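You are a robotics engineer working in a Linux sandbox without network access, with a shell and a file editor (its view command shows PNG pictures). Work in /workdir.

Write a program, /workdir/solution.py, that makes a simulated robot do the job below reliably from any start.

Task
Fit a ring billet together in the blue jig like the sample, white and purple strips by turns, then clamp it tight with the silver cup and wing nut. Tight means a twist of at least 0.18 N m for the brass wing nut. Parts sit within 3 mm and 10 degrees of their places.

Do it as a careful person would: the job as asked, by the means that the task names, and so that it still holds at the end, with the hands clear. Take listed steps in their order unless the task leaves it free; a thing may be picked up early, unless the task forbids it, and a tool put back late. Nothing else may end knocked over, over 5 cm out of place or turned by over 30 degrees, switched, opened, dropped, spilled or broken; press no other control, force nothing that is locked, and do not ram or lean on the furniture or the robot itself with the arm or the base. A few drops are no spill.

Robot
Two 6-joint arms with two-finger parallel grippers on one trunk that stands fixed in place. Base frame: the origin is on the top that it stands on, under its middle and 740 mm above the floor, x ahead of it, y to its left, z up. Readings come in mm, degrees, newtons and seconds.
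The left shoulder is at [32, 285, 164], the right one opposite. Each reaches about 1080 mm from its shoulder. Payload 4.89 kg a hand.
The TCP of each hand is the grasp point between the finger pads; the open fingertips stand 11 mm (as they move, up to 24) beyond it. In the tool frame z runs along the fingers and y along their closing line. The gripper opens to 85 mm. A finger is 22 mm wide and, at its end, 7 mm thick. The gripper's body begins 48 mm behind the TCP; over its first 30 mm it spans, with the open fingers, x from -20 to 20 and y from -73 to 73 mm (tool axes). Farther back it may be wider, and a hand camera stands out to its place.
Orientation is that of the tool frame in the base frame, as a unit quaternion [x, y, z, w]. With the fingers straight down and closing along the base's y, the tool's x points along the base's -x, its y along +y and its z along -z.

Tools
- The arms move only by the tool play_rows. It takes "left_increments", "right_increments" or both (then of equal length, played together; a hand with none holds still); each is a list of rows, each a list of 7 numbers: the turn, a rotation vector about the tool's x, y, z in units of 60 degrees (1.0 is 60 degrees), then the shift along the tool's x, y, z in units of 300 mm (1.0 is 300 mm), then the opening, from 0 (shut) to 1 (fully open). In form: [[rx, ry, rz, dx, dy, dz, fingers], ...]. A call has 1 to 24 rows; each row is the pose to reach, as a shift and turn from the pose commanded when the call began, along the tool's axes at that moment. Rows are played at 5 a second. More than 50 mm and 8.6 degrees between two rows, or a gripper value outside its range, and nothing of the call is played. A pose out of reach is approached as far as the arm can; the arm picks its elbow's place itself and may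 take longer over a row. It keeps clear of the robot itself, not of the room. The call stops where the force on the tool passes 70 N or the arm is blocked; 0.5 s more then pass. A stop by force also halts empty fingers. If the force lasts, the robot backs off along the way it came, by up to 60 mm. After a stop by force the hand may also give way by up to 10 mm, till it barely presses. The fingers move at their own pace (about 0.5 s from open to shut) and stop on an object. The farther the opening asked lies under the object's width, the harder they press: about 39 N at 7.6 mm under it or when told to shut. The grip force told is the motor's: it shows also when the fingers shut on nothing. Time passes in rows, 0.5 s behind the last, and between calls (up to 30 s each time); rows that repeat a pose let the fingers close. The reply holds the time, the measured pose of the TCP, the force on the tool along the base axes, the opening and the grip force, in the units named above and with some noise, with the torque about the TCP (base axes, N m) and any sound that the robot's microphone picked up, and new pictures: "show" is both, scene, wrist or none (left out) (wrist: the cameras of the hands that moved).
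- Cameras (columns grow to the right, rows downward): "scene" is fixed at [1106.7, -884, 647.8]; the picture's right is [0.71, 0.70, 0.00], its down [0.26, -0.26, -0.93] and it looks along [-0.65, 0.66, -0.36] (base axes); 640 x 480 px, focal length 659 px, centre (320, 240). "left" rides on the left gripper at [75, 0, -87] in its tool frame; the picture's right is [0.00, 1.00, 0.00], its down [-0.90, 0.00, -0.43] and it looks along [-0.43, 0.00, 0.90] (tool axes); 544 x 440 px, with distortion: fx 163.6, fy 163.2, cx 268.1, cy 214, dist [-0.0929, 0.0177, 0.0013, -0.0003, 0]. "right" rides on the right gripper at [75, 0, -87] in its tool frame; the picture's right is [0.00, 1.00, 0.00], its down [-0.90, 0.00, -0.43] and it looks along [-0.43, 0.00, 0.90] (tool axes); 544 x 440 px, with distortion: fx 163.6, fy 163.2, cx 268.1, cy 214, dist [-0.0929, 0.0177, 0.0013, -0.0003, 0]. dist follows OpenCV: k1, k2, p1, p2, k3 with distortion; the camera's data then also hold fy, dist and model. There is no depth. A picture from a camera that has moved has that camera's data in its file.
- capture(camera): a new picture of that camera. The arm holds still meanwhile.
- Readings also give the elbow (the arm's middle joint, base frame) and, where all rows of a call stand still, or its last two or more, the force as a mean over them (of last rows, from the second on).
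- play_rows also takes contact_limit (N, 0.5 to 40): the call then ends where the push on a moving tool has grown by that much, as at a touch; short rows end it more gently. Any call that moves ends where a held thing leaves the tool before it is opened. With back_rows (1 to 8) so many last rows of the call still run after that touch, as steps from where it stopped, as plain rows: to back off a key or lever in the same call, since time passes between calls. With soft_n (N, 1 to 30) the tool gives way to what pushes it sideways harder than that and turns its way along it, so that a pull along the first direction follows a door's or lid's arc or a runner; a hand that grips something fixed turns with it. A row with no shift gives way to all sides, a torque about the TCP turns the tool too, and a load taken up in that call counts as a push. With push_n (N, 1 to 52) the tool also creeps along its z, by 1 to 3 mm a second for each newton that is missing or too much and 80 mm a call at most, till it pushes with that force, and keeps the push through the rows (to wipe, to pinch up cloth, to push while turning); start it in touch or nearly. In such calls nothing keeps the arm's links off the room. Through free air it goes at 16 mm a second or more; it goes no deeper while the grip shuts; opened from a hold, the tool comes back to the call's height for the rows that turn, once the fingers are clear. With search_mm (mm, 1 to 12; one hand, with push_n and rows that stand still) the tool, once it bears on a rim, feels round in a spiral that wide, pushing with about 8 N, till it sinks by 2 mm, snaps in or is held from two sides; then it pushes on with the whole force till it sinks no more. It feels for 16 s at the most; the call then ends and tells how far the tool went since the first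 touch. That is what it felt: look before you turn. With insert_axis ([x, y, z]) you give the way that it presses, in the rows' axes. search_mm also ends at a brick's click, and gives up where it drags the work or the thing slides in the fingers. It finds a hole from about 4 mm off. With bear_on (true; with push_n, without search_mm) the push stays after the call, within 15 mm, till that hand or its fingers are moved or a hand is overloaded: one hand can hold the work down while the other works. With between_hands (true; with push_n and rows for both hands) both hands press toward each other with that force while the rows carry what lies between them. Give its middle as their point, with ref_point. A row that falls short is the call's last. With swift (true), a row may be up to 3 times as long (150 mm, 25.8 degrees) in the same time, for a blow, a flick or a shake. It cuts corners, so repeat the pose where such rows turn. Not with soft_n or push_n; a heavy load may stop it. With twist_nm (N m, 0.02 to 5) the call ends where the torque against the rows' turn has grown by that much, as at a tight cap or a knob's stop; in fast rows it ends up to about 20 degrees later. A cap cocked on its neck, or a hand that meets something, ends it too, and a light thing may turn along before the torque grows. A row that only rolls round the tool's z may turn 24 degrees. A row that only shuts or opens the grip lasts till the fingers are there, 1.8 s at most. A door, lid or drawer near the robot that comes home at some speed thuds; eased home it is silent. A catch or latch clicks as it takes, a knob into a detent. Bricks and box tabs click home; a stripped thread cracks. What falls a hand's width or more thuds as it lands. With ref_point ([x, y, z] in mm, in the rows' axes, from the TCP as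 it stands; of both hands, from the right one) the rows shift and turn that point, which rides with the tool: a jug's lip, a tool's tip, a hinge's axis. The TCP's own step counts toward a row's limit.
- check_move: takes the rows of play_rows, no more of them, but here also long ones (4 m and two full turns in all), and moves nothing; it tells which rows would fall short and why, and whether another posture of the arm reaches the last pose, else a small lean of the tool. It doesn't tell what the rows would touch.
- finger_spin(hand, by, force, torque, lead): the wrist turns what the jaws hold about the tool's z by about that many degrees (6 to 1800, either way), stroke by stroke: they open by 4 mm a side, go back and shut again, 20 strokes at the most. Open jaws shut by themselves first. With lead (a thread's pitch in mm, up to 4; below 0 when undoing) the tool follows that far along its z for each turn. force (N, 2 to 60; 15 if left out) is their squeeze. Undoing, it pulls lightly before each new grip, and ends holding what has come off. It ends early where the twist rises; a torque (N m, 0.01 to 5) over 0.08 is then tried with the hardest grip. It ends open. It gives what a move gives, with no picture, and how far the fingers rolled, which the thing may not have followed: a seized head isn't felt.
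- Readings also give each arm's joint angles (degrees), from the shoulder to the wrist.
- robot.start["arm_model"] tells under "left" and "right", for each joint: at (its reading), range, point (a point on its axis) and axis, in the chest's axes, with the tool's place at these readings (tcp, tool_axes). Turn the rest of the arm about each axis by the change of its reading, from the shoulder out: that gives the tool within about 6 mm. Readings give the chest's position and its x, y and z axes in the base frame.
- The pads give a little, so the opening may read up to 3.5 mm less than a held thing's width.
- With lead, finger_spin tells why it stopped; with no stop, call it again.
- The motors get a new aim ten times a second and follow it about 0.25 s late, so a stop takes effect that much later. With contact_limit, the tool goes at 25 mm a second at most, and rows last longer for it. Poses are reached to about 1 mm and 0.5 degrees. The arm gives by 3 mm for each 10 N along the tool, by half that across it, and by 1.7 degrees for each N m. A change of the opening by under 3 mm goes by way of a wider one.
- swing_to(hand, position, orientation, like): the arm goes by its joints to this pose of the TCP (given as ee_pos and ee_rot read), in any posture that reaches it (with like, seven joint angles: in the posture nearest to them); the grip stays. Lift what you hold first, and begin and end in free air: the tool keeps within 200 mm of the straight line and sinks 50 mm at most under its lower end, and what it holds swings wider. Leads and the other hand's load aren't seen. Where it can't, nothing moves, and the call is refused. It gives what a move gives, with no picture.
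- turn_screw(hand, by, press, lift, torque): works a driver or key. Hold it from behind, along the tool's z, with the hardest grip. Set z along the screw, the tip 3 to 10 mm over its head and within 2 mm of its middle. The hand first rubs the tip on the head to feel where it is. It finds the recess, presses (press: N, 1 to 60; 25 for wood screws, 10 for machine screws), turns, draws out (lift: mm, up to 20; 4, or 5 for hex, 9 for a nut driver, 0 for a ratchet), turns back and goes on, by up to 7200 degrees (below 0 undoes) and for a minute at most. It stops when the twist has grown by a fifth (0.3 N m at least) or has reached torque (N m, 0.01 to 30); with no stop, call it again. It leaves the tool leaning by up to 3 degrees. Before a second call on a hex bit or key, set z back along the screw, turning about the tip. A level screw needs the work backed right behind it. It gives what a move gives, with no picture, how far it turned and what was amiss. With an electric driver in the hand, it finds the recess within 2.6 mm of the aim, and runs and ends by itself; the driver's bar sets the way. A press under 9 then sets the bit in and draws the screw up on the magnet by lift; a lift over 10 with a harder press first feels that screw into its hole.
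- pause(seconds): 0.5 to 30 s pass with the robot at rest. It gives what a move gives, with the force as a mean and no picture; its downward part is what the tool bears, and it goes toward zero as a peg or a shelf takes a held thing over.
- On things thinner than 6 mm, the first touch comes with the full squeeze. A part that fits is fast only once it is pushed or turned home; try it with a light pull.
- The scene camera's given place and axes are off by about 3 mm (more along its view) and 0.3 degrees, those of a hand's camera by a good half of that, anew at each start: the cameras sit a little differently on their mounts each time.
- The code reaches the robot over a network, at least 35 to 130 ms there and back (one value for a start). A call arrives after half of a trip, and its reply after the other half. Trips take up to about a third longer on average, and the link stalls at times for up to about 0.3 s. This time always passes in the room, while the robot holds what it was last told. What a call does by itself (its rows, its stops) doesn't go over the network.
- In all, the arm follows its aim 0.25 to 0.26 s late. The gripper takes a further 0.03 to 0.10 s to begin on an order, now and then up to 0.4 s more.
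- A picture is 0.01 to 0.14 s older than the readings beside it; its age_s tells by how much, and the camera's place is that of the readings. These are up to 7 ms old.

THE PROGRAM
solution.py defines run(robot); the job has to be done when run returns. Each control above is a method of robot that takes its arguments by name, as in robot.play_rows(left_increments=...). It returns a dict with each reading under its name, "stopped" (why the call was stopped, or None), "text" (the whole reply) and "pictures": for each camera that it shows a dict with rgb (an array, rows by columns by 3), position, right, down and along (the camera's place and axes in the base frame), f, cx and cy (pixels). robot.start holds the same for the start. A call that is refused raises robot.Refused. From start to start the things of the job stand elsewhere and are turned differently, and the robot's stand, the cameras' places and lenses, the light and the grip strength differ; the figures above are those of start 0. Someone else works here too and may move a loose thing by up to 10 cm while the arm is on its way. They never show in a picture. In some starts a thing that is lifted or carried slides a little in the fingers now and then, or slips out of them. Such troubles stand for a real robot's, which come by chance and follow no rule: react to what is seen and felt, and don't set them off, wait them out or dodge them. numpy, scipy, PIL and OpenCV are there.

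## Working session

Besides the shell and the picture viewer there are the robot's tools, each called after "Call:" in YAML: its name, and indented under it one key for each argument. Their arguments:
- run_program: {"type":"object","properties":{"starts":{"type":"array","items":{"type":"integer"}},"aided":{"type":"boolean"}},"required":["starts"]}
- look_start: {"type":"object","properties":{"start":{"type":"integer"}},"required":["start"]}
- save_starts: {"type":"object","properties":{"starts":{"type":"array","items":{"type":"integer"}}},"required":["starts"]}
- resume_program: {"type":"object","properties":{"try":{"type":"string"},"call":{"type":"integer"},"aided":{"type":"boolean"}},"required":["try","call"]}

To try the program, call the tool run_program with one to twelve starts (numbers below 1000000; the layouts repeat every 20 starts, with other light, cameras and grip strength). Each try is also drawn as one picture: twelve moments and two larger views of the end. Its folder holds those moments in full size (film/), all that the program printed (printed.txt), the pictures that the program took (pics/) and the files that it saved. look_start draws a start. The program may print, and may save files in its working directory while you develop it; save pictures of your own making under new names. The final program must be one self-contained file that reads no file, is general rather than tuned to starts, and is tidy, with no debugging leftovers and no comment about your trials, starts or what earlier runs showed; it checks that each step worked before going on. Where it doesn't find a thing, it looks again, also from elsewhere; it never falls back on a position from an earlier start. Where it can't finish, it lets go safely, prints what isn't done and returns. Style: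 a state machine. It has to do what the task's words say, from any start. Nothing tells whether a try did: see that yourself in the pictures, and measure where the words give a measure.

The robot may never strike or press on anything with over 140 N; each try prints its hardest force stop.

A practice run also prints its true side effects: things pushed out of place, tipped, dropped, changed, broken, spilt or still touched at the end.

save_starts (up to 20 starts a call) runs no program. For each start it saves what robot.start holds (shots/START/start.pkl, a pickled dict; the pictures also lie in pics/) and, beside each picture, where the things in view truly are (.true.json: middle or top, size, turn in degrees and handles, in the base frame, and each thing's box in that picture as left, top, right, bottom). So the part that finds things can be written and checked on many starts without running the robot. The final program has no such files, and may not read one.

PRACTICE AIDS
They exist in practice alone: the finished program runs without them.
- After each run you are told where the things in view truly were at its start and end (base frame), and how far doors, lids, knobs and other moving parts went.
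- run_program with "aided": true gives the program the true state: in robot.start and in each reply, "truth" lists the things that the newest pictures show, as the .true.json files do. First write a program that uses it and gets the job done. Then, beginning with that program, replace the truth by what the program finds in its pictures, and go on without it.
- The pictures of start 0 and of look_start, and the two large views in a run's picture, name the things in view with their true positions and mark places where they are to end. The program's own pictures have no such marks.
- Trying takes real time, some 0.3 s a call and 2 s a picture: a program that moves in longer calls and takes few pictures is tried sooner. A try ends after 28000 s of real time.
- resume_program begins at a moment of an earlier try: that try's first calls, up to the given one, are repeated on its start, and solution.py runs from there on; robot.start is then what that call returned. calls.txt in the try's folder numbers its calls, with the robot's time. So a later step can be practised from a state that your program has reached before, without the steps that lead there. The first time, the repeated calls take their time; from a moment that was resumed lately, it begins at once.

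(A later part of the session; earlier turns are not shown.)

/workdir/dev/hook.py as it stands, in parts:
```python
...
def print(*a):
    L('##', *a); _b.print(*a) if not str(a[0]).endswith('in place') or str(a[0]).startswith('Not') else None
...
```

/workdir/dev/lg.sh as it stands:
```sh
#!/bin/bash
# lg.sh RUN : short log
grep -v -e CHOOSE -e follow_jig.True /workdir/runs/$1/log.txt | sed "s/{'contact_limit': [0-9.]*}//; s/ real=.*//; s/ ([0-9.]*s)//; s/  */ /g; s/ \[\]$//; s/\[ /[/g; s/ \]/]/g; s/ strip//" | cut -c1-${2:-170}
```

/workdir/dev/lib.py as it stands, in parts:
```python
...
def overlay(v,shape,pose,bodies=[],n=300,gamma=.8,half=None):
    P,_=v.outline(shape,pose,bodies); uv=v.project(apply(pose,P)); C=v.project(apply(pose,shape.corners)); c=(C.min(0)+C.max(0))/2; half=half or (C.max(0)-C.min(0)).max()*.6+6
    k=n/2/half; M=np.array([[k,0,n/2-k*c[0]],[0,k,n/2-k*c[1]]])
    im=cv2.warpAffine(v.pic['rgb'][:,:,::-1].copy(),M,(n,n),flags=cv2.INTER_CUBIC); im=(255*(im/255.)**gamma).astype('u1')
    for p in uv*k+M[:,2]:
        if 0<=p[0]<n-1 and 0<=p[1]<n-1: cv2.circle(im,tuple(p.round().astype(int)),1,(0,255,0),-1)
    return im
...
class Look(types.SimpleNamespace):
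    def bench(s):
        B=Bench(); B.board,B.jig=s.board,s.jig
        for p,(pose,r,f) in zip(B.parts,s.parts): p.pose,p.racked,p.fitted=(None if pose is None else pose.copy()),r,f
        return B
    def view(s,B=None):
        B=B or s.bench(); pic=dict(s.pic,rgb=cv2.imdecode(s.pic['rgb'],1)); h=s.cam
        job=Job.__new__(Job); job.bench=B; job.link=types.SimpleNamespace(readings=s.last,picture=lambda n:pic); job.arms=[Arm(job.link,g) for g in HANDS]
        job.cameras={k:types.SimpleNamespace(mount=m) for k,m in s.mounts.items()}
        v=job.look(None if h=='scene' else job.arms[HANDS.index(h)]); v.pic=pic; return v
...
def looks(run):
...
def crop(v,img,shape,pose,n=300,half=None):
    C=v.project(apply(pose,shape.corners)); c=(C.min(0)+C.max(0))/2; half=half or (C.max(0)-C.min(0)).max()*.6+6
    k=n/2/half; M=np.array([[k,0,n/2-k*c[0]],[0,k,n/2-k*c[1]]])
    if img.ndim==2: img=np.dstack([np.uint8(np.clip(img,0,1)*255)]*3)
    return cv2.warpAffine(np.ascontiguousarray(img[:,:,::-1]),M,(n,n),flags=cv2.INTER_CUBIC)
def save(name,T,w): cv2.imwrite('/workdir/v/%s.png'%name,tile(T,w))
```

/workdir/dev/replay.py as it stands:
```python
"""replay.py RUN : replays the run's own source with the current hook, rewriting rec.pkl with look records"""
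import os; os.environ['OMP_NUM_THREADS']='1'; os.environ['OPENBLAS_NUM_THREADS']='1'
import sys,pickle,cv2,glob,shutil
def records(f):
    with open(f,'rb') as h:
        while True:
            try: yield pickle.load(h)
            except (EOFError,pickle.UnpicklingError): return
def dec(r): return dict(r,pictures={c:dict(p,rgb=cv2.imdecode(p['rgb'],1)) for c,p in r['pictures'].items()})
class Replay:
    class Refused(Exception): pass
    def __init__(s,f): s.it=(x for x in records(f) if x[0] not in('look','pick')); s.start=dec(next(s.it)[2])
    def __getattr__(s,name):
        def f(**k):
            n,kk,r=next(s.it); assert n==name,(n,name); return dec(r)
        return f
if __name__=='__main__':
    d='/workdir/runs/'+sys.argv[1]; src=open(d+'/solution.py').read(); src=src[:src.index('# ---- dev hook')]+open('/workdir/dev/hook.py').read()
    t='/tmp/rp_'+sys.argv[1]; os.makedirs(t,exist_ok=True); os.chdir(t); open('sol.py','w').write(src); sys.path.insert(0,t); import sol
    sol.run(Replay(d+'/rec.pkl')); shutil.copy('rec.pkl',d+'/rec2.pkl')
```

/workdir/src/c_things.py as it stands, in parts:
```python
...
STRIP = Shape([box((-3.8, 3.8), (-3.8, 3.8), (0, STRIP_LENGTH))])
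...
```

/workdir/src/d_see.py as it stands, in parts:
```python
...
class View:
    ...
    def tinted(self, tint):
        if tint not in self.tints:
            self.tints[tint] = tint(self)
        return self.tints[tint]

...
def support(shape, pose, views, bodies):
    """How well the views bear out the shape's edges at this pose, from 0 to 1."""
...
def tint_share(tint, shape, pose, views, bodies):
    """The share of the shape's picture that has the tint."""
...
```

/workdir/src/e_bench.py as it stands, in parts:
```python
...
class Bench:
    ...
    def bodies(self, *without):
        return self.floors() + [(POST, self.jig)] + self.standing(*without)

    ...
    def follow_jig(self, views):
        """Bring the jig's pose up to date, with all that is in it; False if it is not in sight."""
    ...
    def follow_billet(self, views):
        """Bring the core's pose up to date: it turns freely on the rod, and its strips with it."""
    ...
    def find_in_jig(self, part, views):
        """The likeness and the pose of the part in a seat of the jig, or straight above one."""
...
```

```bash
cd /workdir && cat src/d_see.py
```

```text
# ---------------------------------------------------------------------------------------------
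# Seeing
# ---------------------------------------------------------------------------------------------

def sample(image, pixels, method=cv2.INTER_LINEAR):
    pixels = np.asarray(pixels, np.float32)
    if pixels.size == 0:
        return np.zeros(pixels.shape[:-1] + image.shape[2:], np.float32)
    values = cv2.remap(image, pixels.reshape(len(pixels), -1, 2), None, method)
    return values.reshape(pixels.shape[:-1] + image.shape[2:])


def grid(xs, ys, z):
    return np.stack(np.meshgrid(xs, ys, [z], indexing="ij"), -1)[:, :, 0].astype(float)


def camera_pose(picture):
    axes = Rotation.from_matrix(np.c_[picture["right"], picture["down"], picture["along"]])
    return pose_of(picture["position"], axes.as_matrix())


class Camera:
    """A camera's pose on its carrier, which is a tool or the base; calibration improves it."""

    def __init__(self, picture, carrier):
        self.mount = inverse(carrier) @ camera_pose(picture)


class View:
    """A picture, with the pose of its camera's carrier and the hands that can show in it."""

    def __init__(self, picture, camera, carrier, hands, floor_under):
        self.camera, self.carrier, self.hands, self.floor_under = camera, carrier, hands, floor_under
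        self.tints = {}
        self.before = None  # an earlier view from the same place
        self.focal = np.array([picture["f"], picture.get("fy", picture["f"])])
        self.centre = np.array([picture["cx"], picture["cy"]]) - 0.5
        self.distortion = np.asarray(picture.get("dist", np.zeros(5)), float)
        self.image = cv2.GaussianBlur(np.asarray(picture["rgb"], np.float32), (0, 0), 0.6)

    @property
    def pose(self):
        return self.carrier @ self.camera.mount

    def carried(self, motion, tint):
        """This view of a held part, as if it had been taken after the hand made the motion."""
        self.tinted(tint)
        view = copy(self)
        view.carrier, view.hands = motion @ self.carrier, [(shape, motion @ pose) for shape, pose in self.hands]
        return view

    def pixels(self, local):
        x, y, depth = local.T
        x, y = (x, y) / np.maximum(depth, np.hypot(x, y) / 3 + 1e-6)
        k1, k2, p1, p2, k3 = self.distortion
        r = x * x + y * y
        gain = 1 + r * (k1 + r * (k2 + r * k3))
        bent = np.array([x * gain + 2 * p1 * x * y + p2 * (r + 2 * x * x),
                         y * gain + 2 * p2 * x * y + p1 * (r + 2 * y * y)])
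        return bent.T * self.focal + self.centre

    def project(self, points):
        return self.pixels(apply(inverse(self.pose), points))

    def frames(self, pixels):
        return ((pixels > 4) & (pixels < np.array(self.image.shape[1::-1]) - 5)).all(-1)

    def sees(self, points, bodies):
        seen = self.frames(self.project(points))
        for shape, pose in bodies:
            back = inverse(pose)
            seen &= ~shape.hides(apply(back, points), apply(back, self.pose[:3, 3]), grow=-0.6)
        return seen

    def outline(self, shape, pose, bodies):
        """The shape's edges that neither the bodies nor the hands hide, in its own frame."""
        points, along = shape.outline(apply(inverse(pose), self.pose[:3, 3]))
        seen = self.sees(apply(pose, points), bodies + self.hands)
        return points[seen], along[seen]

    def trace(self, points, along, local_pose):
        """The pixels of edge points and the edges' normals there."""
        pixels = self.pixels(apply(local_pose, points))
        return pixels, unit(self.pixels(apply(local_pose, points + 0.1 * along)) - pixels)[:, ::-1] * (1, -1)

    def cover(self, bodies, grow=0):
        mask = np.zeros(self.image.shape[:2], np.uint8)
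        for shape, pose in bodies:
            for corners in shape.solids:
                local = apply(inverse(self.pose) @ pose, corners)
                ahead = local[local[:, 2] > 0]
                if len(ahead):
                    cv2.fillConvexPoly(mask, cv2.convexHull(self.pixels(ahead).round().astype(np.int32)), 1)
        return cv2.dilate(mask, np.ones((2 * grow + 1,) * 2, np.uint8))

    @cached_property
    def wood(self):
        """The bench's colour in this picture, which stands for the light and the colour cast."""
        points = grid(np.arange(100, 440, 15), np.arange(-520, 520, 15), 0).reshape(-1, 3)
        points = points[self.sees(points, self.hands)]
        colours = (sample(self.image, self.project(points)) if len(points) > 20 else self.image.reshape(-1, 3)) + 4
        colours = colours[colours[:, 1] > 0.6 * np.median(colours[:, 1])]
        redness = colours[:, 0] / colours[:, 1]
        return np.median(colours[redness >= np.percentile(redness, 35)], axis=0)

    @cached_property
    def tones(self):
        """Log ratios against the wood: of the lightness, of red to green and of blue to green."""
        red, green, cool = np.log((self.image + 4) / self.wood).transpose(2, 0, 1)
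        return np.dstack([(red + green) / 2, red - green, cool - green]).astype(np.float32)

    light = property(lambda self: self.tones[..., 0])
    red = property(lambda self: self.tones[..., 1])
    cool = property(lambda self: self.tones[..., 2])

    def on_levels(self, *levels):
        """For each level, the points at which the pixels' rays come down to it."""
        rows, columns = np.indices(self.image.shape[:2], np.float32)
        bent = (np.dstack([columns, rows]) - self.centre) / self.focal
        plane = cv2.undistortPoints(bent.reshape(-1, 1, 2), np.eye(3), self.distortion).reshape(bent.shape)
        rays, eye = np.dstack([plane, np.ones_like(rows)]) @ self.pose[:3, :3].T, self.pose[:3, 3]
        rays /= np.minimum(rays[..., 2:], -0.01)
        return {level: eye + (level - eye[2]) * rays for level in levels}

    @cached_property
    def odd(self):
        """How much each pixel differs from the surface that would show there, from 0 to 1."""
        surface = np.zeros(self.image.shape[:2], np.uint8)
        for level, points in self.on_levels(1, 5, BOARD_TOP, 10, 17, BOARD_TOP + DISC_TOP, RACK_TOP).items():
            floor = self.floor_under(points)
            surface = np.where(floor >= level, floor + (floor > level), surface).astype(np.uint8)
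        rest = self.tones * (60, 170, 130)
        for label in np.unique(surface)[1:]:
            beside = (cv2.dilate(np.uint8(surface == label), np.ones((41, 41))) > 0) & (surface < label)
            rest[surface == label] += np.median(rest[beside], axis=0) - np.median(rest[surface == label], axis=0)
        rest = np.clip(rest + 128, 0, 255).astype(np.uint8)
        odd = ramp(np.linalg.norm(cv2.absdiff(rest, cv2.medianBlur(rest, 71)), axis=2), 9, 22).astype(np.float32)
        rims = cv2.morphologyEx(surface, cv2.MORPH_GRADIENT, np.ones((3, 3))) > 0
        return np.where(rims, cv2.morphologyEx(odd, cv2.MORPH_OPEN, np.ones((5, 5))), odd)

    def tinted(self, tint):
        if tint not in self.tints:
            self.tints[tint] = tint(self)
        return self.tints[tint]

    @cached_property
    def contrast(self):
        """The step from pixel to pixel that counts as half an edge."""
        return 0.07 * float(self.wood[1])

    @cached_property
    def grain(self):
        """Edge strength from 0 to 1, as a vector at twice the angle of the edge's normal."""
        dx, dy = (cv2.Scharr(self.image, -1, *order, scale=1 / 32) for order in ((1, 0), (0, 1)))
        xx, yy, xy = (dx * dx).sum(2), (dy * dy).sum(2), (dx * dy).sum(2)
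        field = np.dstack([xx - yy, 2 * xy]) / (xx + yy + self.contrast ** 2)[..., None]
        return cv2.GaussianBlur(field, (0, 0), 0.6)

    def find_edges(self, pixels, normals, reach):
        """The offset of the likeliest edge along each normal, and its strength from 0 to 1."""
        steps = np.arange(-reach - 1, reach + 1.1, 0.5)
        profile = sample(self.image, pixels[:, None] + steps[:, None] * normals[:, None], cv2.INTER_CUBIC)
        slope = np.linalg.norm(profile[:, 2:] - profile[:, :-2], axis=2)
        steps, before, peak, after = steps[2:-2], slope[:, :-2], slope[:, 1:-1], slope[:, 2:]
        strength = ((peak >= before) & (peak >= after)) * peak / (peak + 2 * self.contrast)
        best = np.arange(len(pixels)), np.argmax(strength * np.exp(-0.5 * (steps / reach) ** 2), axis=1)
        bend = np.minimum(before - 2 * peak + after, -1e-6)[best]
        offsets = steps[best[1]] + 0.5 * np.clip(0.5 * (before - after)[best] / bend, -0.5, 0.5)
        agreement = (sample(self.grain, pixels + offsets[:, None] * normals) * doubled(normals)).sum(1)
        return offsets, np.sqrt(strength[best] * np.clip(agreement, 0, 1))


def changed(view):
    """The tint of what was not yet there in the earlier view from the same place."""
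    earlier = sample(view.before.tones, view.before.project(view.on_levels(BOARD_TOP)[BOARD_TOP]))
    earlier += np.median(view.tones - earlier, axis=(0, 1))
    excess = np.maximum(view.tones - cv2.dilate(earlier, None), cv2.erode(earlier, None) - view.tones)
    return ramp(np.linalg.norm(np.maximum(excess, 0) * (80, 170, 130), axis=2), 4, 12).astype(np.float32)


def doubled(normals):
    return np.c_[normals[:, 0] ** 2 - normals[:, 1] ** 2, 2 * normals[:, 0] * normals[:, 1]]


def adjust(sightings, spreads, reaches):
    """The unknowns that lay model edges best on picture edges, within the spreads expected.

    A sighting is a view, a function that gives the edges in it, and a function that gives their
    pose in the camera's frame; both functions take the unknowns.
    """
    spreads = np.maximum(spreads, 1e-4)
    unknowns = np.zeros(len(spreads))
    for reach in reaches:
        misses, weights, slopes = [], [], []
        for view, edges_at, pose_at in sightings:
            points, along = edges_at(unknowns)
            pixels, normals = view.trace(points, along, pose_at(unknowns))
            offsets, strengths = view.find_edges(pixels, normals, reach)
            moved = [view.pixels(apply(pose_at(unknowns + step), points)) for step in np.eye(len(spreads)) * 0.01]
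            slopes.append(((np.array(moved) - pixels) * normals).sum(2).T / 0.01)
            misses.append(offsets)
            weights.append(strengths ** 2)
        misses, weights, slopes = np.concatenate(misses), np.concatenate(weights), np.vstack(slopes)
        step = np.zeros(len(spreads))
        for scale in (1.0, 0.5, 0.25, 0.2, 0.2):
            weighted = slopes.T * weights / (1 + ((misses - slopes @ step) / (scale * reach)) ** 2)
            step = np.linalg.solve(weighted @ slopes + np.diag(spreads ** -2.0),
                                   weighted @ misses - unknowns / spreads ** 2)
        unknowns = unknowns + step
    return unknowns


SLIDING, TUMBLING = (3, 3, 0, 0, 0, 10), (3, 3, 3, 10, 10, 10)


def fit(shape, pose, views, bodies, spreads, reaches=(3, 2, 2, 1.5), axes=np.eye(3)):
    """The pose near the given one that fits the views; spreads are shifts and turns along axes."""
    pivot = pose_of(apply(pose, shape.middle), axes)
    from_pivot = inverse(pivot) @ pose

    def moved(step):
        return nudge(pivot, step) @ from_pivot

    return moved(adjust([(view,
                          lambda step, view=view: view.outline(shape, moved(step), bodies),
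                          lambda step, back=inverse(view.pose): back @ moved(step))
                         for view in views], spreads, reaches))


def support(shape, pose, views, bodies):
    """How well the views bear out the shape's edges at this pose, from 0 to 1."""
    total, count = 0.0, 20
    for view in views:
        pixels, normals = view.trace(*view.outline(shape, pose, bodies), inverse(view.pose) @ pose)
        offsets, strengths = view.find_edges(pixels, normals, 1.5)
        total += (strengths * np.exp(-0.5 * (offsets / 0.7) ** 2)).sum()
        count += len(offsets)
    return total / count


def tint_share(tint, shape, pose, views, bodies):
    """The share of the shape's picture that has the tint."""
    total, count = 0.0, 5
    for view in views:
        points = apply(pose, shape.inside)
        values = sample(view.tinted(tint), view.project(points[view.sees(points, bodies + view.hands)]))
        total += values.sum()
        count += len(values)
    return total / count


def likeness(kind, pose, views, bodies):
    """How much the views look like such a part at this pose, by its edges and its colour."""
    share = tint_share(kind.tint, kind.shape, pose, views, bodies)
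    return support(kind.shape, pose, views, bodies) * ramp(share, 0.05, 0.5)


def likeliest(kind, guesses, views, bodies):
    """The best of the guesses, each a (trust, pose), as its likeness times its trust and its pose."""
    return max(((trust * likeness(kind, pose, views, bodies), pose) for trust, pose in guesses), key=lambda entry: entry[0])


def scan(shape, poses, shifts, views, bodies):
    """The poses, each moved by the shift that suits it best, the likeliest first."""
    guesses = []
    for pose in poses:
        scores, count = np.zeros(len(shifts)), 10
        centre = apply(pose, shape.middle)
        for view in views:
            points, along = view.outline(shape, pose, bodies)
            thinned = np.linspace(0, len(points) - 1, min(len(points), 100)).astype(int)
            pixels, normals = view.trace(points[thinned], along[thinned], inverse(view.pose) @ pose)
            slides = view.project(centre + shifts) - view.project(centre)
            scores += sample(view.grain, slides[:, None] + pixels).reshape(len(shifts), -1) @ doubled(normals).ravel()
            count += len(pixels)
        guesses.append((scores.max() / count, shift(*shifts[scores.argmax()]) @ pose))
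    return [pose for _, pose in sorted(guesses, key=lambda guess: -guess[0])]


def locate(kind, spot, floors, views, bodies, credence, tries):
    """The likeness and the pose of the part that best fits near the spot; credence weighs a pose."""
    steps = np.arange(-0.6 * kind.shape.radius, 0.6 * kind.shape.radius + 1, 1.5)
    shifts = np.array(list(product(steps, steps, np.subtract(floors, max(floors)))))
    rests = [shift(*(spot - apply(rest, kind.shape.middle))[:2], max(floors) - kind.shape.bottom(rest)) @ rest
             for rest in kind.rests]
    guesses = []
    for guess in scan(kind.shape, rests, shifts, views, bodies)[:tries]:
        resting = fit(kind.shape, guess, views, bodies, SLIDING)
        leaning = fit(kind.shape, resting, views, bodies, TUMBLING)
        guesses += [(credence(resting), resting), (0.88 * credence(leaning), leaning)]
    return likeliest(kind, guesses, views, bodies)


def locate_near(kind, pose, views, bodies):
    """The likeness and the pose of a resting part, which may have been pushed a little."""
    shifts = grid(np.arange(-15, 16, 1.5), np.arange(-15, 16, 1.5), 0).reshape(-1, 3)
    stayed = fit(kind.shape, pose, views, bodies, (1, 1, 0, 0, 0, 3))
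    pushed = fit(kind.shape, scan(kind.shape, [pose], shifts, views, bodies)[0], views, bodies, SLIDING)
    return likeliest(kind, [(1.0, stayed), (0.8, pushed)], views, bodies)


def locate_held(kind, pose, tool, views):
    """The likeness and the pose of a held part, which may have slid and swung between the pads."""
    pinch, axes = tool @ shift(z=14) @ turn(X, 90), tool[:3, :3]
    swings = [about(pinch, angle) @ pose for angle in range(-36, 37, 3)]
    slides = np.array(list(product(np.arange(-9, 10, 1.5), [0], np.arange(-9, 16, 1.5)))) @ axes.T
    guesses = [(1.0, 0.3, pose)] + [(0.85, 3, guess) for guess in scan(kind.shape, swings, slides, views, [])[:3]]
    return likeliest(kind, [(trust, fit(kind.shape, guess, views, [], (slack, 0.2, slack, 0.3, 2 * slack, 1), axes=axes))
                            for trust, slack, guess in guesses], views, [])


def plan_map(views, tint, points, bodies=()):
    """The mean of a tint at a grid of points, over the views in which nothing hides them."""
    total, count = 0.0, 0
    for view in views:
        pixels = view.project(points)
        seen = view.frames(pixels) & (sample(view.cover([*bodies, *view.hands], 2), pixels) == 0)
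        total, count = total + seen * sample(view.tinted(tint), pixels), count + seen
    return (total / np.maximum(count, min(len(views), 2))).astype(np.float32)


def find_jig(views, floors=(BOARD_TOP,)):
    points = grid(np.arange(40, 620, 2), np.arange(-520, 520, 2), BOARD_TOP + DISC_TOP)
    radii = np.linalg.norm(grid(np.arange(-70, 71, 2), np.arange(-70, 71, 2), 0), axis=2)
    ring = 1.0 * ((radii > 30) & (radii < DISC_RADIUS)) - 1.0 * ((radii > 62) & (radii < 70))
    scores = cv2.filter2D(plan_map(views, blue, points), -1, ring / (ring > 0).sum())
    if scores.max() < 0.25:
        return None
    x, y, _ = points.reshape(-1, 3)[scores.argmax()]
    poses = [fit(JIG, shift(x, y, z), views, [], (5, 5, 0, 0, 0, 0), (6, 4, 3, 2)) for z in floors]
    return max(poses, key=lambda pose: support(JIG, pose, views, []))


def find_board(views):
    points = grid(np.arange(0, 640, 4), np.arange(-560, 560, 4), BOARD_TOP)
    layout = plan_map(views, lambda view: plywood(view) + blue(view) - 0.5, points)
    around = grid(np.arange(-280, 281, 4), np.arange(-280, 281, 4), 0)
    guesses = []
    for angle in range(0, 360, 3):
        local = apply(turn(Z, -angle), around)
        pattern = 2.0 * (within(local, BOARD_SPAN) & ~within(local, RACK_SPAN)) - within(local, BOARD_SPAN, 24)
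        scores = cv2.filter2D(layout, -1, pattern / np.abs(pattern).sum(), borderType=cv2.BORDER_CONSTANT)
        guesses.append((scores.max(), angle, *points.reshape(-1, 3)[scores.argmax(), :2]))
    score, angle, x, y = max(guesses)
    if score < 0.15:
        return None
    return fit(BOARD, shift(x, y) @ turn(Z, angle), views, [], (8, 8, 0, 0, 0, 2), (6, 4, 3, 2))


def calibrate(views, board, jig):
    """Correct the cameras' mounts from their views of the board and the jig; returns both poses."""
    cameras = list(dict.fromkeys(view.camera for view in views))

    def sighting(view, shape, pose, bodies, first):
        edges, own = view.outline(shape, pose, bodies), 12 + 6 * cameras.index(view.camera)
        return view, lambda _: edges, lambda x: inverse(nudge(view.pose, x[own:own + 6])) @ nudge(pose, x[first:first + 6])

    for reaches in ((7, 5, 4, 3), (3, 2, 2, 1.5, 1.5)):
        standing = [(DISC, jig), (POST, jig), (SAMPLE, board @ shift(*SAMPLE_PLACE))]
        sightings = [sighting(view, BOARD, board, standing, 0) for view in views]
        sightings += [sighting(view, JIG, jig, [(BOARD, board)], 6) for view in views]
        spreads = (5, 5, 0, 0, 0, 1) + (5, 5, 0, 0, 0, 0) + (3, 3, 3, 0.5, 0.5, 0.5) * len(cameras)
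        steps = adjust(sightings, spreads, reaches).reshape(-1, 6)
        board, jig = nudge(board, steps[0]), nudge(jig, steps[1])
        for camera, step in zip(cameras, steps[2:]):
            camera.mount = nudge(camera.mount, step)
    return board, jig
```

```bash
cd /workdir && cat dev/lib.py dev/ed.py
```

```text
import os; os.environ['OMP_NUM_THREADS']='1'; os.environ['OPENBLAS_NUM_THREADS']='1'
import glob,time,sys,pickle
from show import *
for f in sorted(glob.glob('/workdir/src/*.py')): exec(compile(open(f).read(),f,'exec'))
np.set_printoptions(precision=2,suppress=True,linewidth=200)
def ee(last,h): return pose_of(last[h+'_ee_pos'],Rotation.from_quat(last[h+'_ee_rot']).as_matrix())
def mkviews(S):
    cams={}
    for s in S:
        h=s['cam']; car=np.eye(4) if h=='scene' else ee(s['last'],h)
        if h not in cams: cams[h]=Camera(s['pic'],car)
        s['v']=View(s['pic'],cams[h],car,[a.shoulder_body(a.tool) for a in fake_arms(s['last'])]+([(hand_shape(round(s['last'][g+'_gripper_width'])),ee(s['last'],g)) for g in HANDS] if h=='scene' else [(finger_shape(round(s['last'][h+'_gripper_width'])),car)]),lambda p: BENCH[0].floor_under(p)); s['v'].pic=s['pic']
    return cams
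def aspic(v): return dict(v.pic,position=v.pose[:3,3],right=v.pose[:3,0],down=v.pose[:3,1],along=v.pose[:3,2])
def overlay(v,shape,pose,bodies=[],n=300,gamma=.8,half=None):
    P,_=v.outline(shape,pose,bodies); uv=v.project(apply(pose,P)); C=v.project(apply(pose,shape.corners)); c=(C.min(0)+C.max(0))/2; half=half or (C.max(0)-C.min(0)).max()*.6+6
    k=n/2/half; M=np.array([[k,0,n/2-k*c[0]],[0,k,n/2-k*c[1]]])
    im=cv2.warpAffine(v.pic['rgb'][:,:,::-1].copy(),M,(n,n),flags=cv2.INTER_CUBIC); im=(255*(im/255.)**gamma).astype('u1')
    for p in uv*k+M[:,2]:
        if 0<=p[0]<n-1 and 0<=p[1]<n-1: cv2.circle(im,tuple(p.round().astype(int)),1,(0,255,0),-1)
    return im
def tru(s,name): return [t for t in s['rep'].get('truth',[]) if name in t['name']]
RUNS=('009_start23','009_start25','009_start28','009_start34','009_start36','009_start39')
def calibrated(run):
    S=load(run); cams=mkviews(S)
    sv=[s['v'] for s in S if s['tag']=='survey' and s['cam']!='scene'] or [S[0]['v'],S[8]['v']]
    jig=find_jig(sv); board=find_board(sv)
    board,jig=calibrate([s['v'] for s in S if s['tag'] in('cal','survey')],board,jig)
    B=BENCH[0]=Bench(); B.board,B.jig=board,jig
    return S,cams,board,jig
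def truth_of(S,name):
    for s in S:
        if tru(s,name): return tru(s,name)[0]
BENCH=[None]
def fake_arms(last):
    import types
    l=types.SimpleNamespace(readings=last); return [Arm(l,h) for h in HANDS]
from replay import records,dec
import types
class Look(types.SimpleNamespace):
    def bench(s):
        B=Bench(); B.board,B.jig=s.board,s.jig
        for p,(pose,r,f) in zip(B.parts,s.parts): p.pose,p.racked,p.fitted=(None if pose is None else pose.copy()),r,f
        return B
    def view(s,B=None):
        B=B or s.bench(); pic=dict(s.pic,rgb=cv2.imdecode(s.pic['rgb'],1)); h=s.cam
        job=Job.__new__(Job); job.bench=B; job.link=types.SimpleNamespace(readings=s.last,picture=lambda n:pic); job.arms=[Arm(job.link,g) for g in HANDS]
        job.cameras={k:types.SimpleNamespace(mount=m) for k,m in s.mounts.items()}
        v=job.look(None if h=='scene' else job.arms[HANDS.index(h)]); v.pic=pic; return v
    def tool(s): return ee(s.last,s.arm)
def looks(run):
    d='/workdir/runs/'+run; f=d+'/rec2.pkl' if os.path.exists(d+'/rec2.pkl') else d+'/rec.pkl'; out=[]
    for name,k,r in records(f):
        if name=='capture': cap=k['camera'],r
        if name=='look': out.append(Look(cam=cap[0],pic=cap[1]['pictures'][cap[0]],truth=cap[1].get('truth',[]),run=run,i=len(out),**k))
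    c=next((l for l in out if l.state!='calibrate'),out[-1])
    for l in out:
        if l.state=='calibrate': l.mounts,l.board,l.jig=c.mounts,c.board,c.jig
    return out
def crop(v,img,shape,pose,n=300,half=None):
    C=v.project(apply(pose,shape.corners)); c=(C.min(0)+C.max(0))/2; half=half or (C.max(0)-C.min(0)).max()*.6+6
    k=n/2/half; M=np.array([[k,0,n/2-k*c[0]],[0,k,n/2-k*c[1]]])
    if img.ndim==2: img=np.dstack([np.uint8(np.clip(img,0,1)*255)]*3)
    return cv2.warpAffine(np.ascontiguousarray(img[:,:,::-1]),M,(n,n),flags=cv2.INTER_CUBIC)
def save(name,T,w): cv2.imwrite('/workdir/v/%s.png'%name,tile(T,w))
def sub(f,*pairs):
    f='/workdir/'+(f if '/' in f else 'src/'+f); s=open(f).read()
    for a,b in pairs:
        assert s.count(a)>=1,(f,a)
        s=s.replace(a,b)
    open(f,'w').write(s)
def between(f,a,b,new):
    f='/workdir/'+(f if '/' in f else 'src/'+f); s=open(f).read(); i=s.index(a); j=s.index(b,i+1) if b else len(s)
    open(f,'w').write(s[:i]+new+s[j:])
```

```bash
cd /workdir && for r in 47 59; do echo == $r; dev/lg.sh 013_start$r 150 | grep -B4 -A4 'not in the jig'; done
cat > dev/t14.py <<'E'
from lib import *
T=[]
for run,pi in (('013_start48',6),('013_start47',None),('013_start59',None)):
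    Ls=looks(run)
    if pi is None:
        pi=[l.part for l in Ls if l.state=='survey'][0]
    ls=[l for l in Ls if l.state=='check' and l.part==pi][:3]
    B=ls[-1].bench(); part=B.parts[pi]; V=[l.view(B) for l in ls]
    B.follow_jig(V); B.follow_billet(V)
    s,pose=B.find_in_jig(part,V); bodies=B.bodies(part)
    print(run,part.kind.name,s,[(round(support(STRIP,pose,[v],bodies),2),round(tint_share(part.kind.tint,STRIP,pose,[v],bodies),2)) for v in V])
    for v in V:
        T.append(overlay(v,STRIP,pose,bodies,half=45)); T.append(crop(v,v.tinted(part.kind.tint),STRIP,pose,half=45))
save('a',T,6)
E
cd dev && python3 t14.py
```

```text
== 47
 c184 r [340.4, -6.8, 122.9] F [-0.5, 0.4, 2.1] Tz -0.01 w 7.6 {'push_n': 8, 'search_mm': 2, 'insert_axis': [1.4004047169632102e-05, -0.00721208429236
CHECK white c186 t=277
 follow_billet [331.4 10.3 55.] tilt 0.0 yaw 54.0 | err [-0.6 0.3 0.] tilt 0 yaw 174.0
 find_in_jig 0.00 h=22.1 [337.3 -2.7 68.1] tilt 0.1 yaw -65.5 | err [20.3 -13.7 6.1] tilt 0 yaw 85.0
## white: it is not in the jig
SURVEY white c191 t=281
 find_in_jig 0.00 h=17.6 [337.5 -3.5 63.6] tilt 0.3 yaw -64.4 | err [20.5 -14.5 1.6] tilt 0 yaw 85.0
 read_rack ['p']
 locate white 0.33 [393.5 -36.6 12.8] tilt 90.0 yaw 154.6 | err [0.5 -0.6 -0.2] tilt 90 yaw -172.0
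== 59
INSERT purple c197 t=304
CHECK purple c208 t=320
 follow_billet [249.7 21.3 55.] tilt 0.0 yaw 28.0 | err [-0.3 0.3 0.] tilt 0 yaw -32.0
 find_in_jig 0.07 h=16.1 [250.1 35.7 62.1] tilt 0.0 yaw 88.2 | err [0.1 -0.3 0.1] tilt 0 yaw 177.0
## purple: it is not in the jig
SURVEY purple c213 t=326
 find_in_jig 0.29 h=15.5 [250.4 36.2 61.5] tilt 0.2 yaw 84.6 | err [0.4 0.2 -0.5] tilt 0 yaw 177.0
CHECK purple c236 t=361
 follow_billet [249.6 21.4 55.] tilt 0.0 yaw 28.4 | err [-0.4 0.4 0.] tilt 0 yaw -32.0
013_start48 purple strip 0.030173157178953375 [(np.float64(0.16), np.float32(0.12)), (np.float64(0.13), np.float32(0.09)), (np.float64(0.19), np.float32(0.39))]
013_start47 white strip 0.0 [(np.float64(0.13), np.float32(0.01)), (np.float64(0.09), np.float32(0.01)), (np.float64(0.19), np.float32(0.09))]
013_start59 purple strip 0.07490996729077058 [(np.float64(0.14), np.float32(0.23)), (np.float64(0.14), np.float32(0.17)), (np.float64(0.26), np.float32(0.42))]
```

View /workdir/v/a.png

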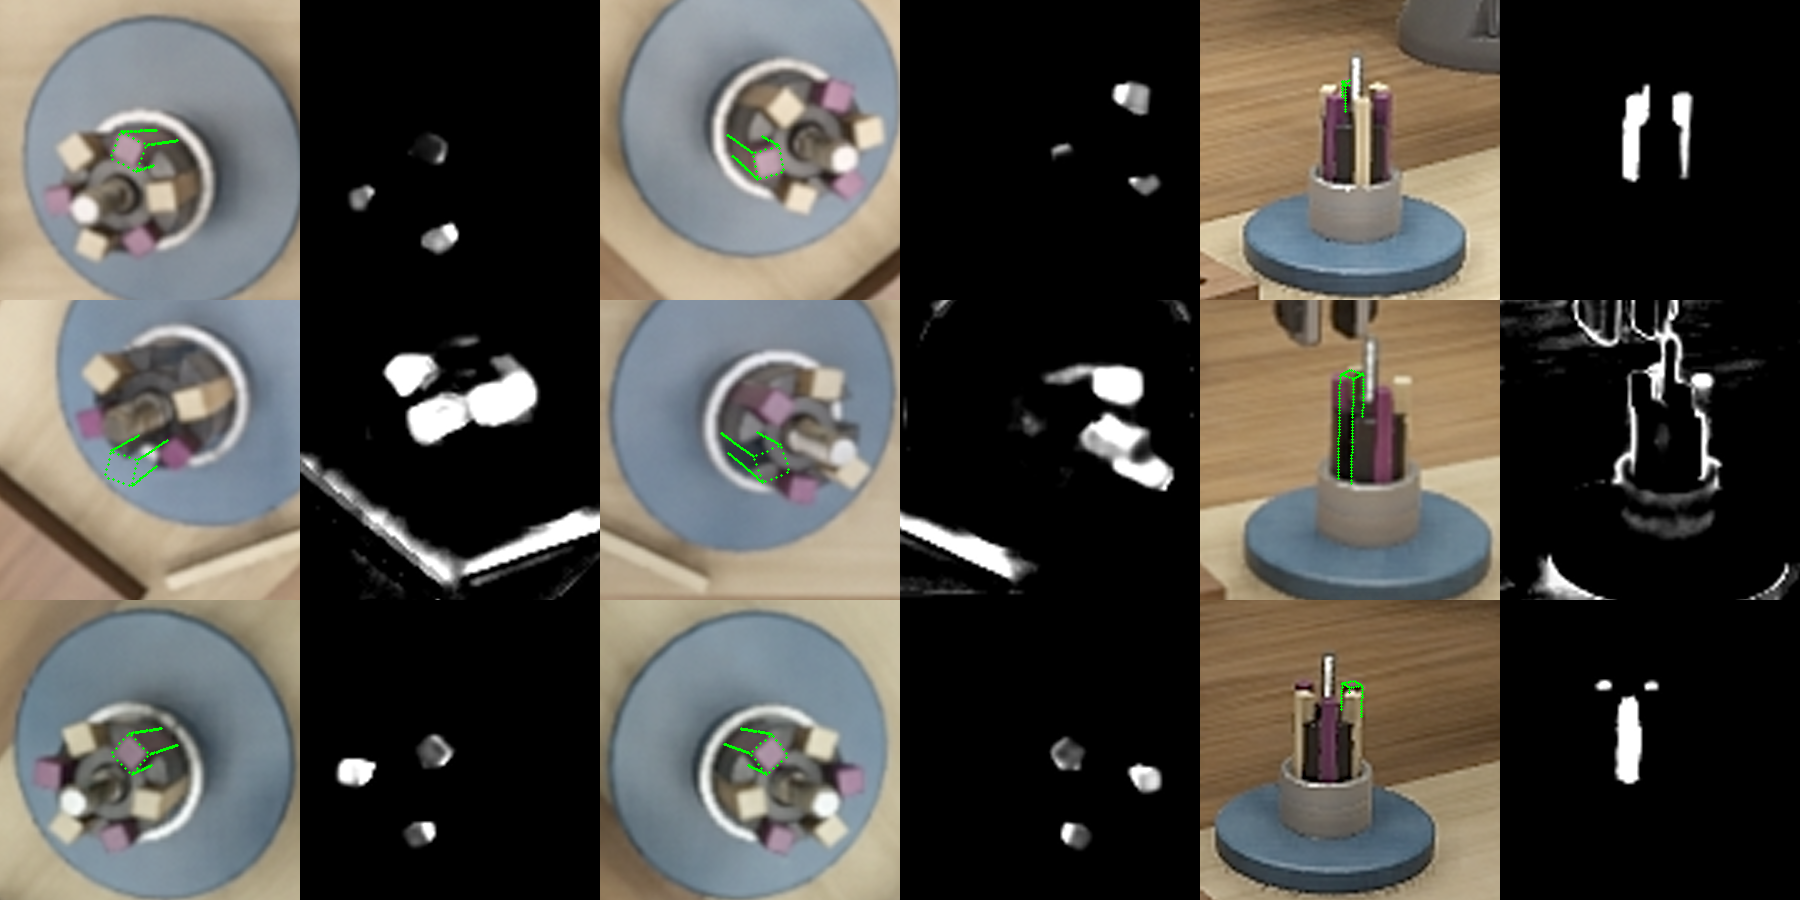

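```bash
cd /workdir && grep -B14 -A26 'not in the jig' runs/013_start47/log.txt | cut -c1-330
```

```text
    find_in_jig 0.29 h=16.0 [323.2  -0.9  62. ] tilt 0.2 yaw -124.6 | err [0.2 0.1 0. ] tilt 0 yaw 143.0 (1.0s)
## purple strip: in place
CHOOSE purple strip c164 t=239 real=322 cpu=44
PICK white strip c164 t=239 real=322 cpu=44
    grasp right jig=True w=8/24 at [ 5.   0.  79.4] pitch 0 posture [ 26.4 338.9 166.4   0.    0.  -24.7] (1.9s)
AIM white strip c171 t=252 real=331 cpu=46
    locate_held 0.42 d=[-0.  -0.1 -0. ] [-0.   0.1 -0.2] [338.8  -4.7 178. ] tilt 0.2 yaw -66.3 | err [-0.2  0.3 -0. ] tilt 0 yaw 23.0 (0.4s)
INSERT white strip c174 t=255 real=340 cpu=47
     c183 r [338.4, -5.1, 165.2] F [1.0, -0.2, 0.5] Tz -0.01 w 7.6 {'contact_limit': 5.0} STOP []
     c184 r [340.4, -6.8, 122.9] F [-0.5, 0.4, 2.1] Tz -0.01 w 7.6 {'push_n': 8, 'search_mm': 2, 'insert_axis': [1.4004047169632102e-05, -0.007212084292360492, 0.9999739924838278]} STOP ['the right tool went since the first touch: [1.6, -1.8, -42.2]', 'stopped in row 2 (right hand): it sank and bears again, or is held from two s
CHECK white strip c186 t=277 real=364 cpu=47
    follow_jig True [331.7  10.3   9. ] 0.58 (0.1s)
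    follow_billet [331.4  10.3  55. ] tilt 0.0 yaw 54.0 | err [-0.6  0.3  0. ] tilt 0 yaw 174.0 (0.3s)
    find_in_jig 0.00 h=22.1 [337.3  -2.7  68.1] tilt 0.1 yaw -65.5 | err [ 20.3 -13.7   6.1] tilt 0 yaw 85.0 (0.9s)
## white strip: it is not in the jig
SURVEY white strip c191 t=281 real=369 cpu=48
    follow_jig True [332.1  10.    9. ] 0.62 (0.4s)
    find_in_jig 0.00 h=17.6 [337.5  -3.5  63.6] tilt 0.3 yaw -64.4 | err [ 20.5 -14.5   1.6] tilt 0 yaw 85.0 (2.7s)
    read_rack ['p'] (0.8s)
    locate white strip 0.33 [393.5 -36.6  12.8] tilt 90.0 yaw 154.6 | err [ 0.5 -0.6 -0.2] tilt 90 yaw -172.0 (5.5s)
    locate white strip 0.00 [444.2 163.7  20.7] tilt 62.0 yaw 122.5 | err [104.2 141.7 -41.3] tilt 0 yaw 144.0 (3.0s)
    locate white strip 0.00 [ 375.5 -144.5   39.9] tilt 82.0 yaw -1.9 | err [ -17.5 -108.5   26.9] tilt 90 yaw -172.0 (4.0s)
    locate white strip 0.00 [522.3 184.3  27.6] tilt 48.0 yaw -111.1 | err [182.3 162.3 -34.4] tilt 0 yaw 144.0 (2.8s)
    locate white strip 0.00 [ 374.6 -172.    39.9] tilt 82.0 yaw -176.1 | err [ -18.4 -136.    26.9] tilt 90 yaw -172.0 (4.1s)
CHOOSE white strip c215 t=317 real=422 cpu=73
FIND white strip c215 t=317 real=422 cpu=73
    locate white strip 0.49 [392.2 -36.1  12.9] tilt 89.9 yaw 154.8 | err [-0.8 -0.1 -0.1] tilt 90 yaw -172.0 (9.1s)
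PICK white strip c220 t=347 real=448 cpu=82
    grasp right jig=True w=8/15 at [  1.6 -24.3  66.8] pitch 60 posture [ 16.  360.9  77.9 -12.9  29.7  42.1] (1.5s)
    locate_near 0.61 d=0.7 [392.8 -36.3  12.9] tilt 90.1 yaw 154.7 | err [-0.2 -0.3 -0.1] tilt 90 yaw -172.0 (0.6s)
AIM white strip c228 t=367 real=465 cpu=84
    locate_held 0.27 d=[0.2 1.  0.2] [-0.1  0.2 -1.5] [339.2  -2.3 177.1] tilt 1.1 yaw 24.6 | err [-1.8 -0.3  0.1] tilt 0 yaw -65.0 (0.3s)
INSERT white strip c231 t=373 real=471 cpu=85
CHECK white strip c242 t=389 real=488 cpu=85
    follow_jig True [331.7  10.2   9. ] 0.58 (0.1s)
    follow_billet [331.7  10.1  55. ] tilt 0.0 yaw 57.6 | err [-0.3  0.1  0. ] tilt 0 yaw 178.0 (0.2s)
    find_in_jig 0.48 h=16.4 [338.2  -2.3  62.4] tilt 0.1 yaw -62.2 | err [-0.8  0.7  0.4] tilt 0 yaw -62.0 (0.8s)
## white strip: in place
CHOOSE white strip c247 t=394 real=494 cpu=86
PICK purple strip c247 t=394 real=494 cpu=86
    grasp right jig=True w=8/24 at [ 5.   0.  79.4] pitch 0 posture [ 18.8 303.9 166.4   0.    0.  -24.5] (1.6s)
```

```bash
cd /workdir/dev && cat > tr.py <<'E'
"""tr.py RUN c0 c1 name... : tool readings and truth per call"""
import sys,numpy as np
from replay import records
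run,a,b=sys.argv[1],int(sys.argv[2]),int(sys.argv[3]); names=sys.argv[4:]; n=0; last={}
for name,k,r in records('/workdir/runs/%s/rec.pkl'%run):
    if name in('look','pick','start'): continue
    n+=1
    if a<=n<=b:
        h='left' if 'left_increments' in k or k.get('camera')=='left' else 'right'
        T=[(t['name'].split()[0],t['centre'],t['tilt'],t['yaw']) for t in r.get('truth',[]) if any(x in t['name'] for x in names)]
        new=[t for t in T if str(t) not in last]; last.update({str(t):1 for t in T})
        print(n,name[:4],h[0],r[h+'_ee_pos'],r[h+'_ft_force'],r[h+'_gripper_width'],'STOP' if r.get('stopped') else '',*new)
E
python3 tr.py 013_start47 171 187 white core jig | cut -c1-260; cd ..; dev/lg.sh 013_start56 190 | grep -A32 -m1 'FIND wing'
```

```text
171 play r [303.6, -151.1, 117.9] [-1.3, -0.1, 0.3] 7.6  ('blue', [332.0, 10.0, 64.0], 0, 90.0) ('slotted', [332.0, 10.0, 55.0], 0, 173.0) ('white', [317.0, 12.0, 62.0], 0, 82.0) ('white', [300.0, -151.0, 75.0], 0, 91.0) ('white', [341.0, 22.0, 62.0], 0, 142.0
172 play r [340.4, -8.0, 221.0] [-0.5, -0.1, 0.9] 7.6  ('white', [339.0, -5.0, 178.0], 0, 23.0)
FIND wing nut c237 t=357
 locate wing nut 0.32 [294.9 193.5 19.] tilt 0.0 yaw 112.2 | err [-0.1 0.5 -0.] tilt 0 yaw 112.0
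PICK wing nut c242 t=365
 grasp none
 grasp left jig=False w=16/32 at [-3.6 -2.1 34.6] pitch 15 posture [-23.1 369.6 113.4 14.5 3.8 -14.2]
 locate_near 0.35 d=0.2 [295. 193.7 19.] tilt 0.0 yaw 111.9 | err [0. 0.7 -0.] tilt 0 yaw 112.0
 c249 l [298.1, 190.3, 46.9] F [0.4, -1.3, 9.8] Tz -0.01 w 4.3 {}
## wing nut: the grasp missed
SURVEY wing nut c251 t=381
 read_rack
 locate wing nut 0.30 [290.5 196.5 19.] tilt 0.0 yaw 141.6 | err [-0.5 0.5 0.] tilt 0 yaw 142.0
 locate wing nut 0.02 [92.6 311.7 11.9] tilt 17.0 yaw 154.2 | err [-198.4 115.7 -7.1] tilt 0 yaw 142.0
 locate wing nut 0.11 [59.6 11.6 12.4] tilt 24.0 yaw 92.8 | err [-231.4 -184.4 -6.6] tilt 0 yaw 142.0
 locate wing nut 0.08 [84.2 -329.6 7.5] tilt 128.0 yaw -44.7 | err [-206.8 -525.6 -11.5] tilt 0 yaw 142.0
 locate wing nut 0.03 [228.1 200.5 7.3] tilt 2.0 yaw 0.5 | err [-62.9 4.5 -11.7] tilt 0 yaw 142.0
FIND wing nut c279 t=420
 locate wing nut 0.36 [290.4 196.4 19.] tilt 0.0 yaw 142.1 | err [-0.6 0.4 0.] tilt 0 yaw 142.0
PICK wing nut c285 t=439
 grasp none
 grasp left jig=False w=16/32 at [-0. 0. 35.3] pitch 0 posture [-19.7 292.2 122.3 -0. 0. 11.7]
 locate_near 0.33 d=0.3 [290.4 196. 19.] tilt 0.0 yaw 142.0 | err [-0.6 0. 0.] tilt 0 yaw 142.0
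 c293 l [291.1, 196.0, 45.6] F [-0.5, 0.1, 5.0] Tz 0.01 w 3.7 {}
## wing nut: the grasp missed
SURVEY wing nut c295 t=454
 read_rack
 locate wing nut 0.22 [290.5 193.2 20.9] tilt 17.0 yaw -4.2 | err [-0.5 -2.8 1.9] tilt 0 yaw 172.0
 locate wing nut 0.13 [59.8 9.4 12.4] tilt 24.0 yaw 92.6 | err [-231.2 -186.6 -6.6] tilt 0 yaw 172.0
 locate wing nut 0.05 [93.9 291.3 7.5] tilt 128.0 yaw -80.4 | err [-197.1 95.3 -11.5] tilt 0 yaw 172.0
 locate wing nut 0.07 [84.6 -333.8 7.5] tilt 128.0 yaw -33.5 | err [-206.4 -529.8 -11.5] tilt 0 yaw 172.0
 locate wing nut 0.02 [298.7 -126.8 20.9] tilt 17.0 yaw 167.2 | err [7.7 -322.8 1.9] tilt 0 yaw 172.0
FIND wing nut c323 t=495
 locate wing nut 0.31 [290.7 196.5 19.] tilt 0.0 yaw 171.7 | err [-0.3 0.5 0.] tilt 0 yaw 172.0
PICK wing nut c329 t=518Traceback (most recent call last):
  File "/workdir/dev/tr.py", line 12, in <module>
    print(n,name[:4],h[0],r[h+'_ee_pos'],r[h+'_ft_force'],r[h+'_gripper_width'],'STOP' if r.get('stopped') else '',*new)
                          ~^^^^^^^^^^^^^
KeyError: 'right_ee_pos'
```

```bash
cd /workdir; for r in 51 54 59 60; do echo == $r; dev/lg.sh 013_start$r 170 | sed -n '/FIND wing/,/START_NUT/p' | grep -v -e '^PICK' -e '^FIND' -e '^AIM' -e read_rack; done
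```

```text
== 51
 locate wing nut 0.38 [313.8 305.8 19.] tilt 0.0 yaw 90.5 | err [-0.2 -0.2 0.] tilt 0 yaw -89.0
 grasp left jig=True w=16/23 at [-0. -0. 30.2] pitch 0 posture [4.3 244.4 117.2 -0. -0. 86.2]
 locate_near 0.35 d=0.7 [314.4 306.1 19.] tilt 0.0 yaw 90.4 | err [0.4 0.1 0.] tilt 0 yaw -89.0
 c271 l [263.0, 87.9, 170.5] F [-0.4, -0.1, 0.4] Tz 0.03 w 0.0 {} STOP ['heard: thud', 'stopped in row 10 (left hand): the held thing left the tool; the commanded pose is
## wing nut: it slipped out of the fingers
SURVEY wing nut c271 t=389
 find_in_jig 0.00 h=98.3 [259. 81.2 117.3] tilt 0.0 yaw 46.7 | err [-83. -104.8 100.3] tilt 129 yaw -77.0
 locate wing nut 0.35 [342.8 186.9 16.5] tilt 128.0 yaw 102.9 | err [0.8 0.9 -0.5] tilt 129 yaw -77.0
 locate wing nut 0.38 [342.3 186.3 16.5] tilt 128.0 yaw 102.7 | err [0.3 0.3 -0.5] tilt 129 yaw -77.0
 grasp none
 grasp left jig=False w=41/57 at [-0. 19.3 15.4] pitch 68 posture [-5.7 518.3 -14.6 58.7 -15.9 9.5]
 locate_near 0.36 d=0.4 [342.6 186.6 16.5] tilt 128.0 yaw 102.3 | err [0.6 0.6 -0.5] tilt 129 yaw -77.0
 c306 l [359.7, 190.5, 30.0] F [2.2, 0.3, 5.2] Tz -0.03 w 40.8 {}
PUT_DOWN wing nut c307 t=448
 c311 l [294.7, -17.6, 52.9] F [-0.5, -0.3, 0.2] Tz 0.01 w 40.8 STOP
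## wing nut: put down for a better grasp
 locate wing nut 0.41 [279.8 -26.3 41.] tilt 0.0 yaw 119.6 | err [0.8 -0.3 0.] tilt 0 yaw 120.0
 grasp left jig=True w=16/32 at [-0. -0. 26.8] pitch 0 posture [-48.3 479.4 135.8 0. -0. -12.1]
 locate_near 0.38 d=0.4 [279.8 -26.7 41.] tilt 0.0 yaw 119.8 | err [0.8 -0.7 0.] tilt 0 yaw 120.0
 locate_held 0.27 d=[-0. -0. -0.] [-0. -0. -0.2] [259.2 80.8 150.4] tilt 0.4 yaw -75.1 | err [0.2 0.8 0.4] tilt 0 yaw -75.0
INSERT wing nut c330 t=488
START_NUT wing nut c335 t=495
== 54
 locate wing nut 0.41 [426.4 321.1 7.5] tilt 128.0 yaw 162.2 | err [0.4 0.1 -0.5] tilt 128 yaw -19.0
 grasp none
 grasp left jig=False w=41/57 at [0. 20.1 11.9] pitch 83 posture [28.3 409. 29.4 35.8 -29.3 -145.8]
 locate_near 0.37 d=0.7 [425.9 320.6 7.5] tilt 128.0 yaw 162.3 | err [-0.1 -0.4 -0.5] tilt 128 yaw -19.0
PUT_DOWN wing nut c270 t=399
 c274 l [347.6, -76.3, 49.2] F [0.2, -0.6, 0.0] Tz -0.03 w 40.5 STOP
## wing nut: put down for a better grasp
 locate wing nut 0.41 [327.5 -77.5 41.] tilt 0.0 yaw 88.2 | err [-0.5 0.5 0.] tilt 0 yaw 89.0
 grasp left jig=True w=16/32 at [0. -0. 26.8] pitch 0 posture [-48.1 549. 135.8 -0. -0. -43.6]
 locate_near 0.39 d=0.1 [327.5 -77.6 41.] tilt 0.0 yaw 88.3 | err [-0.5 0.4 0.] tilt 0 yaw 89.0
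 locate_held 0.25 d=[-0.1 -0.1 -0.1] [-0. 0. 0.1] [352.6 50.1 149.5] tilt 0.4 yaw -74.9 | err [0.6 0.1 0.5] tilt 1 yaw -75.0
INSERT wing nut c293 t=438
START_NUT wing nut c297 t=444
== 59
 locate wing nut 0.40 [339.1 269.6 8.] tilt 90.0 yaw 166.4 | err [0.1 -0.4 -1.] tilt 90 yaw -14.0
 grasp none
 grasp left jig=False w=40/56 at [4.4 13.6 22.9] pitch 45 posture [29.3 294.9 29.5 34.2 -31.2 37.3]
 locate_near 0.35 d=0.1 [339.2 269.5 8.] tilt 90.0 yaw 166.3 | err [0.2 -0.5 -1.] tilt 90 yaw -14.0
PUT_DOWN wing nut c282 t=429
 c285 l [265.3, -122.7, 58.5] F [0.1, 0.5, -0.1] Tz 0.01 w 39.6 STOP
## wing nut: put down for a better grasp
 locate wing nut 0.41 [274.3 -127.1 41.] tilt 0.0 yaw 92.2 | err [0.3 -0.1 0.] tilt 0 yaw -88.0
 grasp left jig=True w=16/32 at [0. 0. 26.8] pitch 0 posture [-55.5 572.3 135.8 0. -0. -32.3]
 locate_near 0.35 d=0.4 [274.5 -127.4 41.] tilt 0.0 yaw 92.2 | err [0.5 -0.4 0.] tilt 0 yaw -88.0
 locate_held 0.26 d=[-0.1 0. -0.1] [0. 0. 0.] [250. 21.3 150.5] tilt 0.4 yaw -90.0 | err [-0. 0.3 0.5] tilt 1 yaw 90.0
INSERT wing nut c304 t=465
START_NUT wing nut c308 t=470
== 60
 locate wing nut 0.42 [247.4 334.8 10.] tilt 0.0 yaw 168.7 | err [-0.6 -0.2 -0.] tilt 0 yaw 169.0
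 grasp none
 grasp left jig=False w=16/32 at [-4.1 -1.1 26.8] pitch 15 posture [12.3 231.1 96.5 14.8 2.2 -8.3]
 locate_near 0.38 d=0.3 [247.6 335. 10.] tilt 0.0 yaw 168.4 | err [-0.4 -0. -0.] tilt 0 yaw 169.0
PUT_DOWN wing nut c280 t=398
 c282 l [302.1, 137.2, 35.3] F [0.1, -0.1, 0.7] Tz 0.0 w 16.7 STOP
## wing nut: put down for a better grasp
 locate wing nut 0.42 [299.8 139.4 19.] tilt 0.0 yaw 120.1 | err [-0.2 0.4 0.] tilt 0 yaw 120.0
 grasp left jig=True w=16/32 at [-0. -0. 26.8] pitch 0 posture [-28.4 344.3 113.8 0. -0. -31.5]
 locate_near 0.39 d=0.1 [299.9 139.3 19.] tilt 0.0 yaw 119.8 | err [-0.1 0.3 0.] tilt 0 yaw 120.0
 locate_held 0.30 d=[-0. -0. -0.1] [-0. -0. -0.1] [296.5 -1.6 152.9] tilt 0.1 yaw -89.9 | err [-0.5 0.4 -0.1] tilt 0 yaw -90.0
INSERT wing nut c302 t=431
START_NUT wing nut c309 t=439
```

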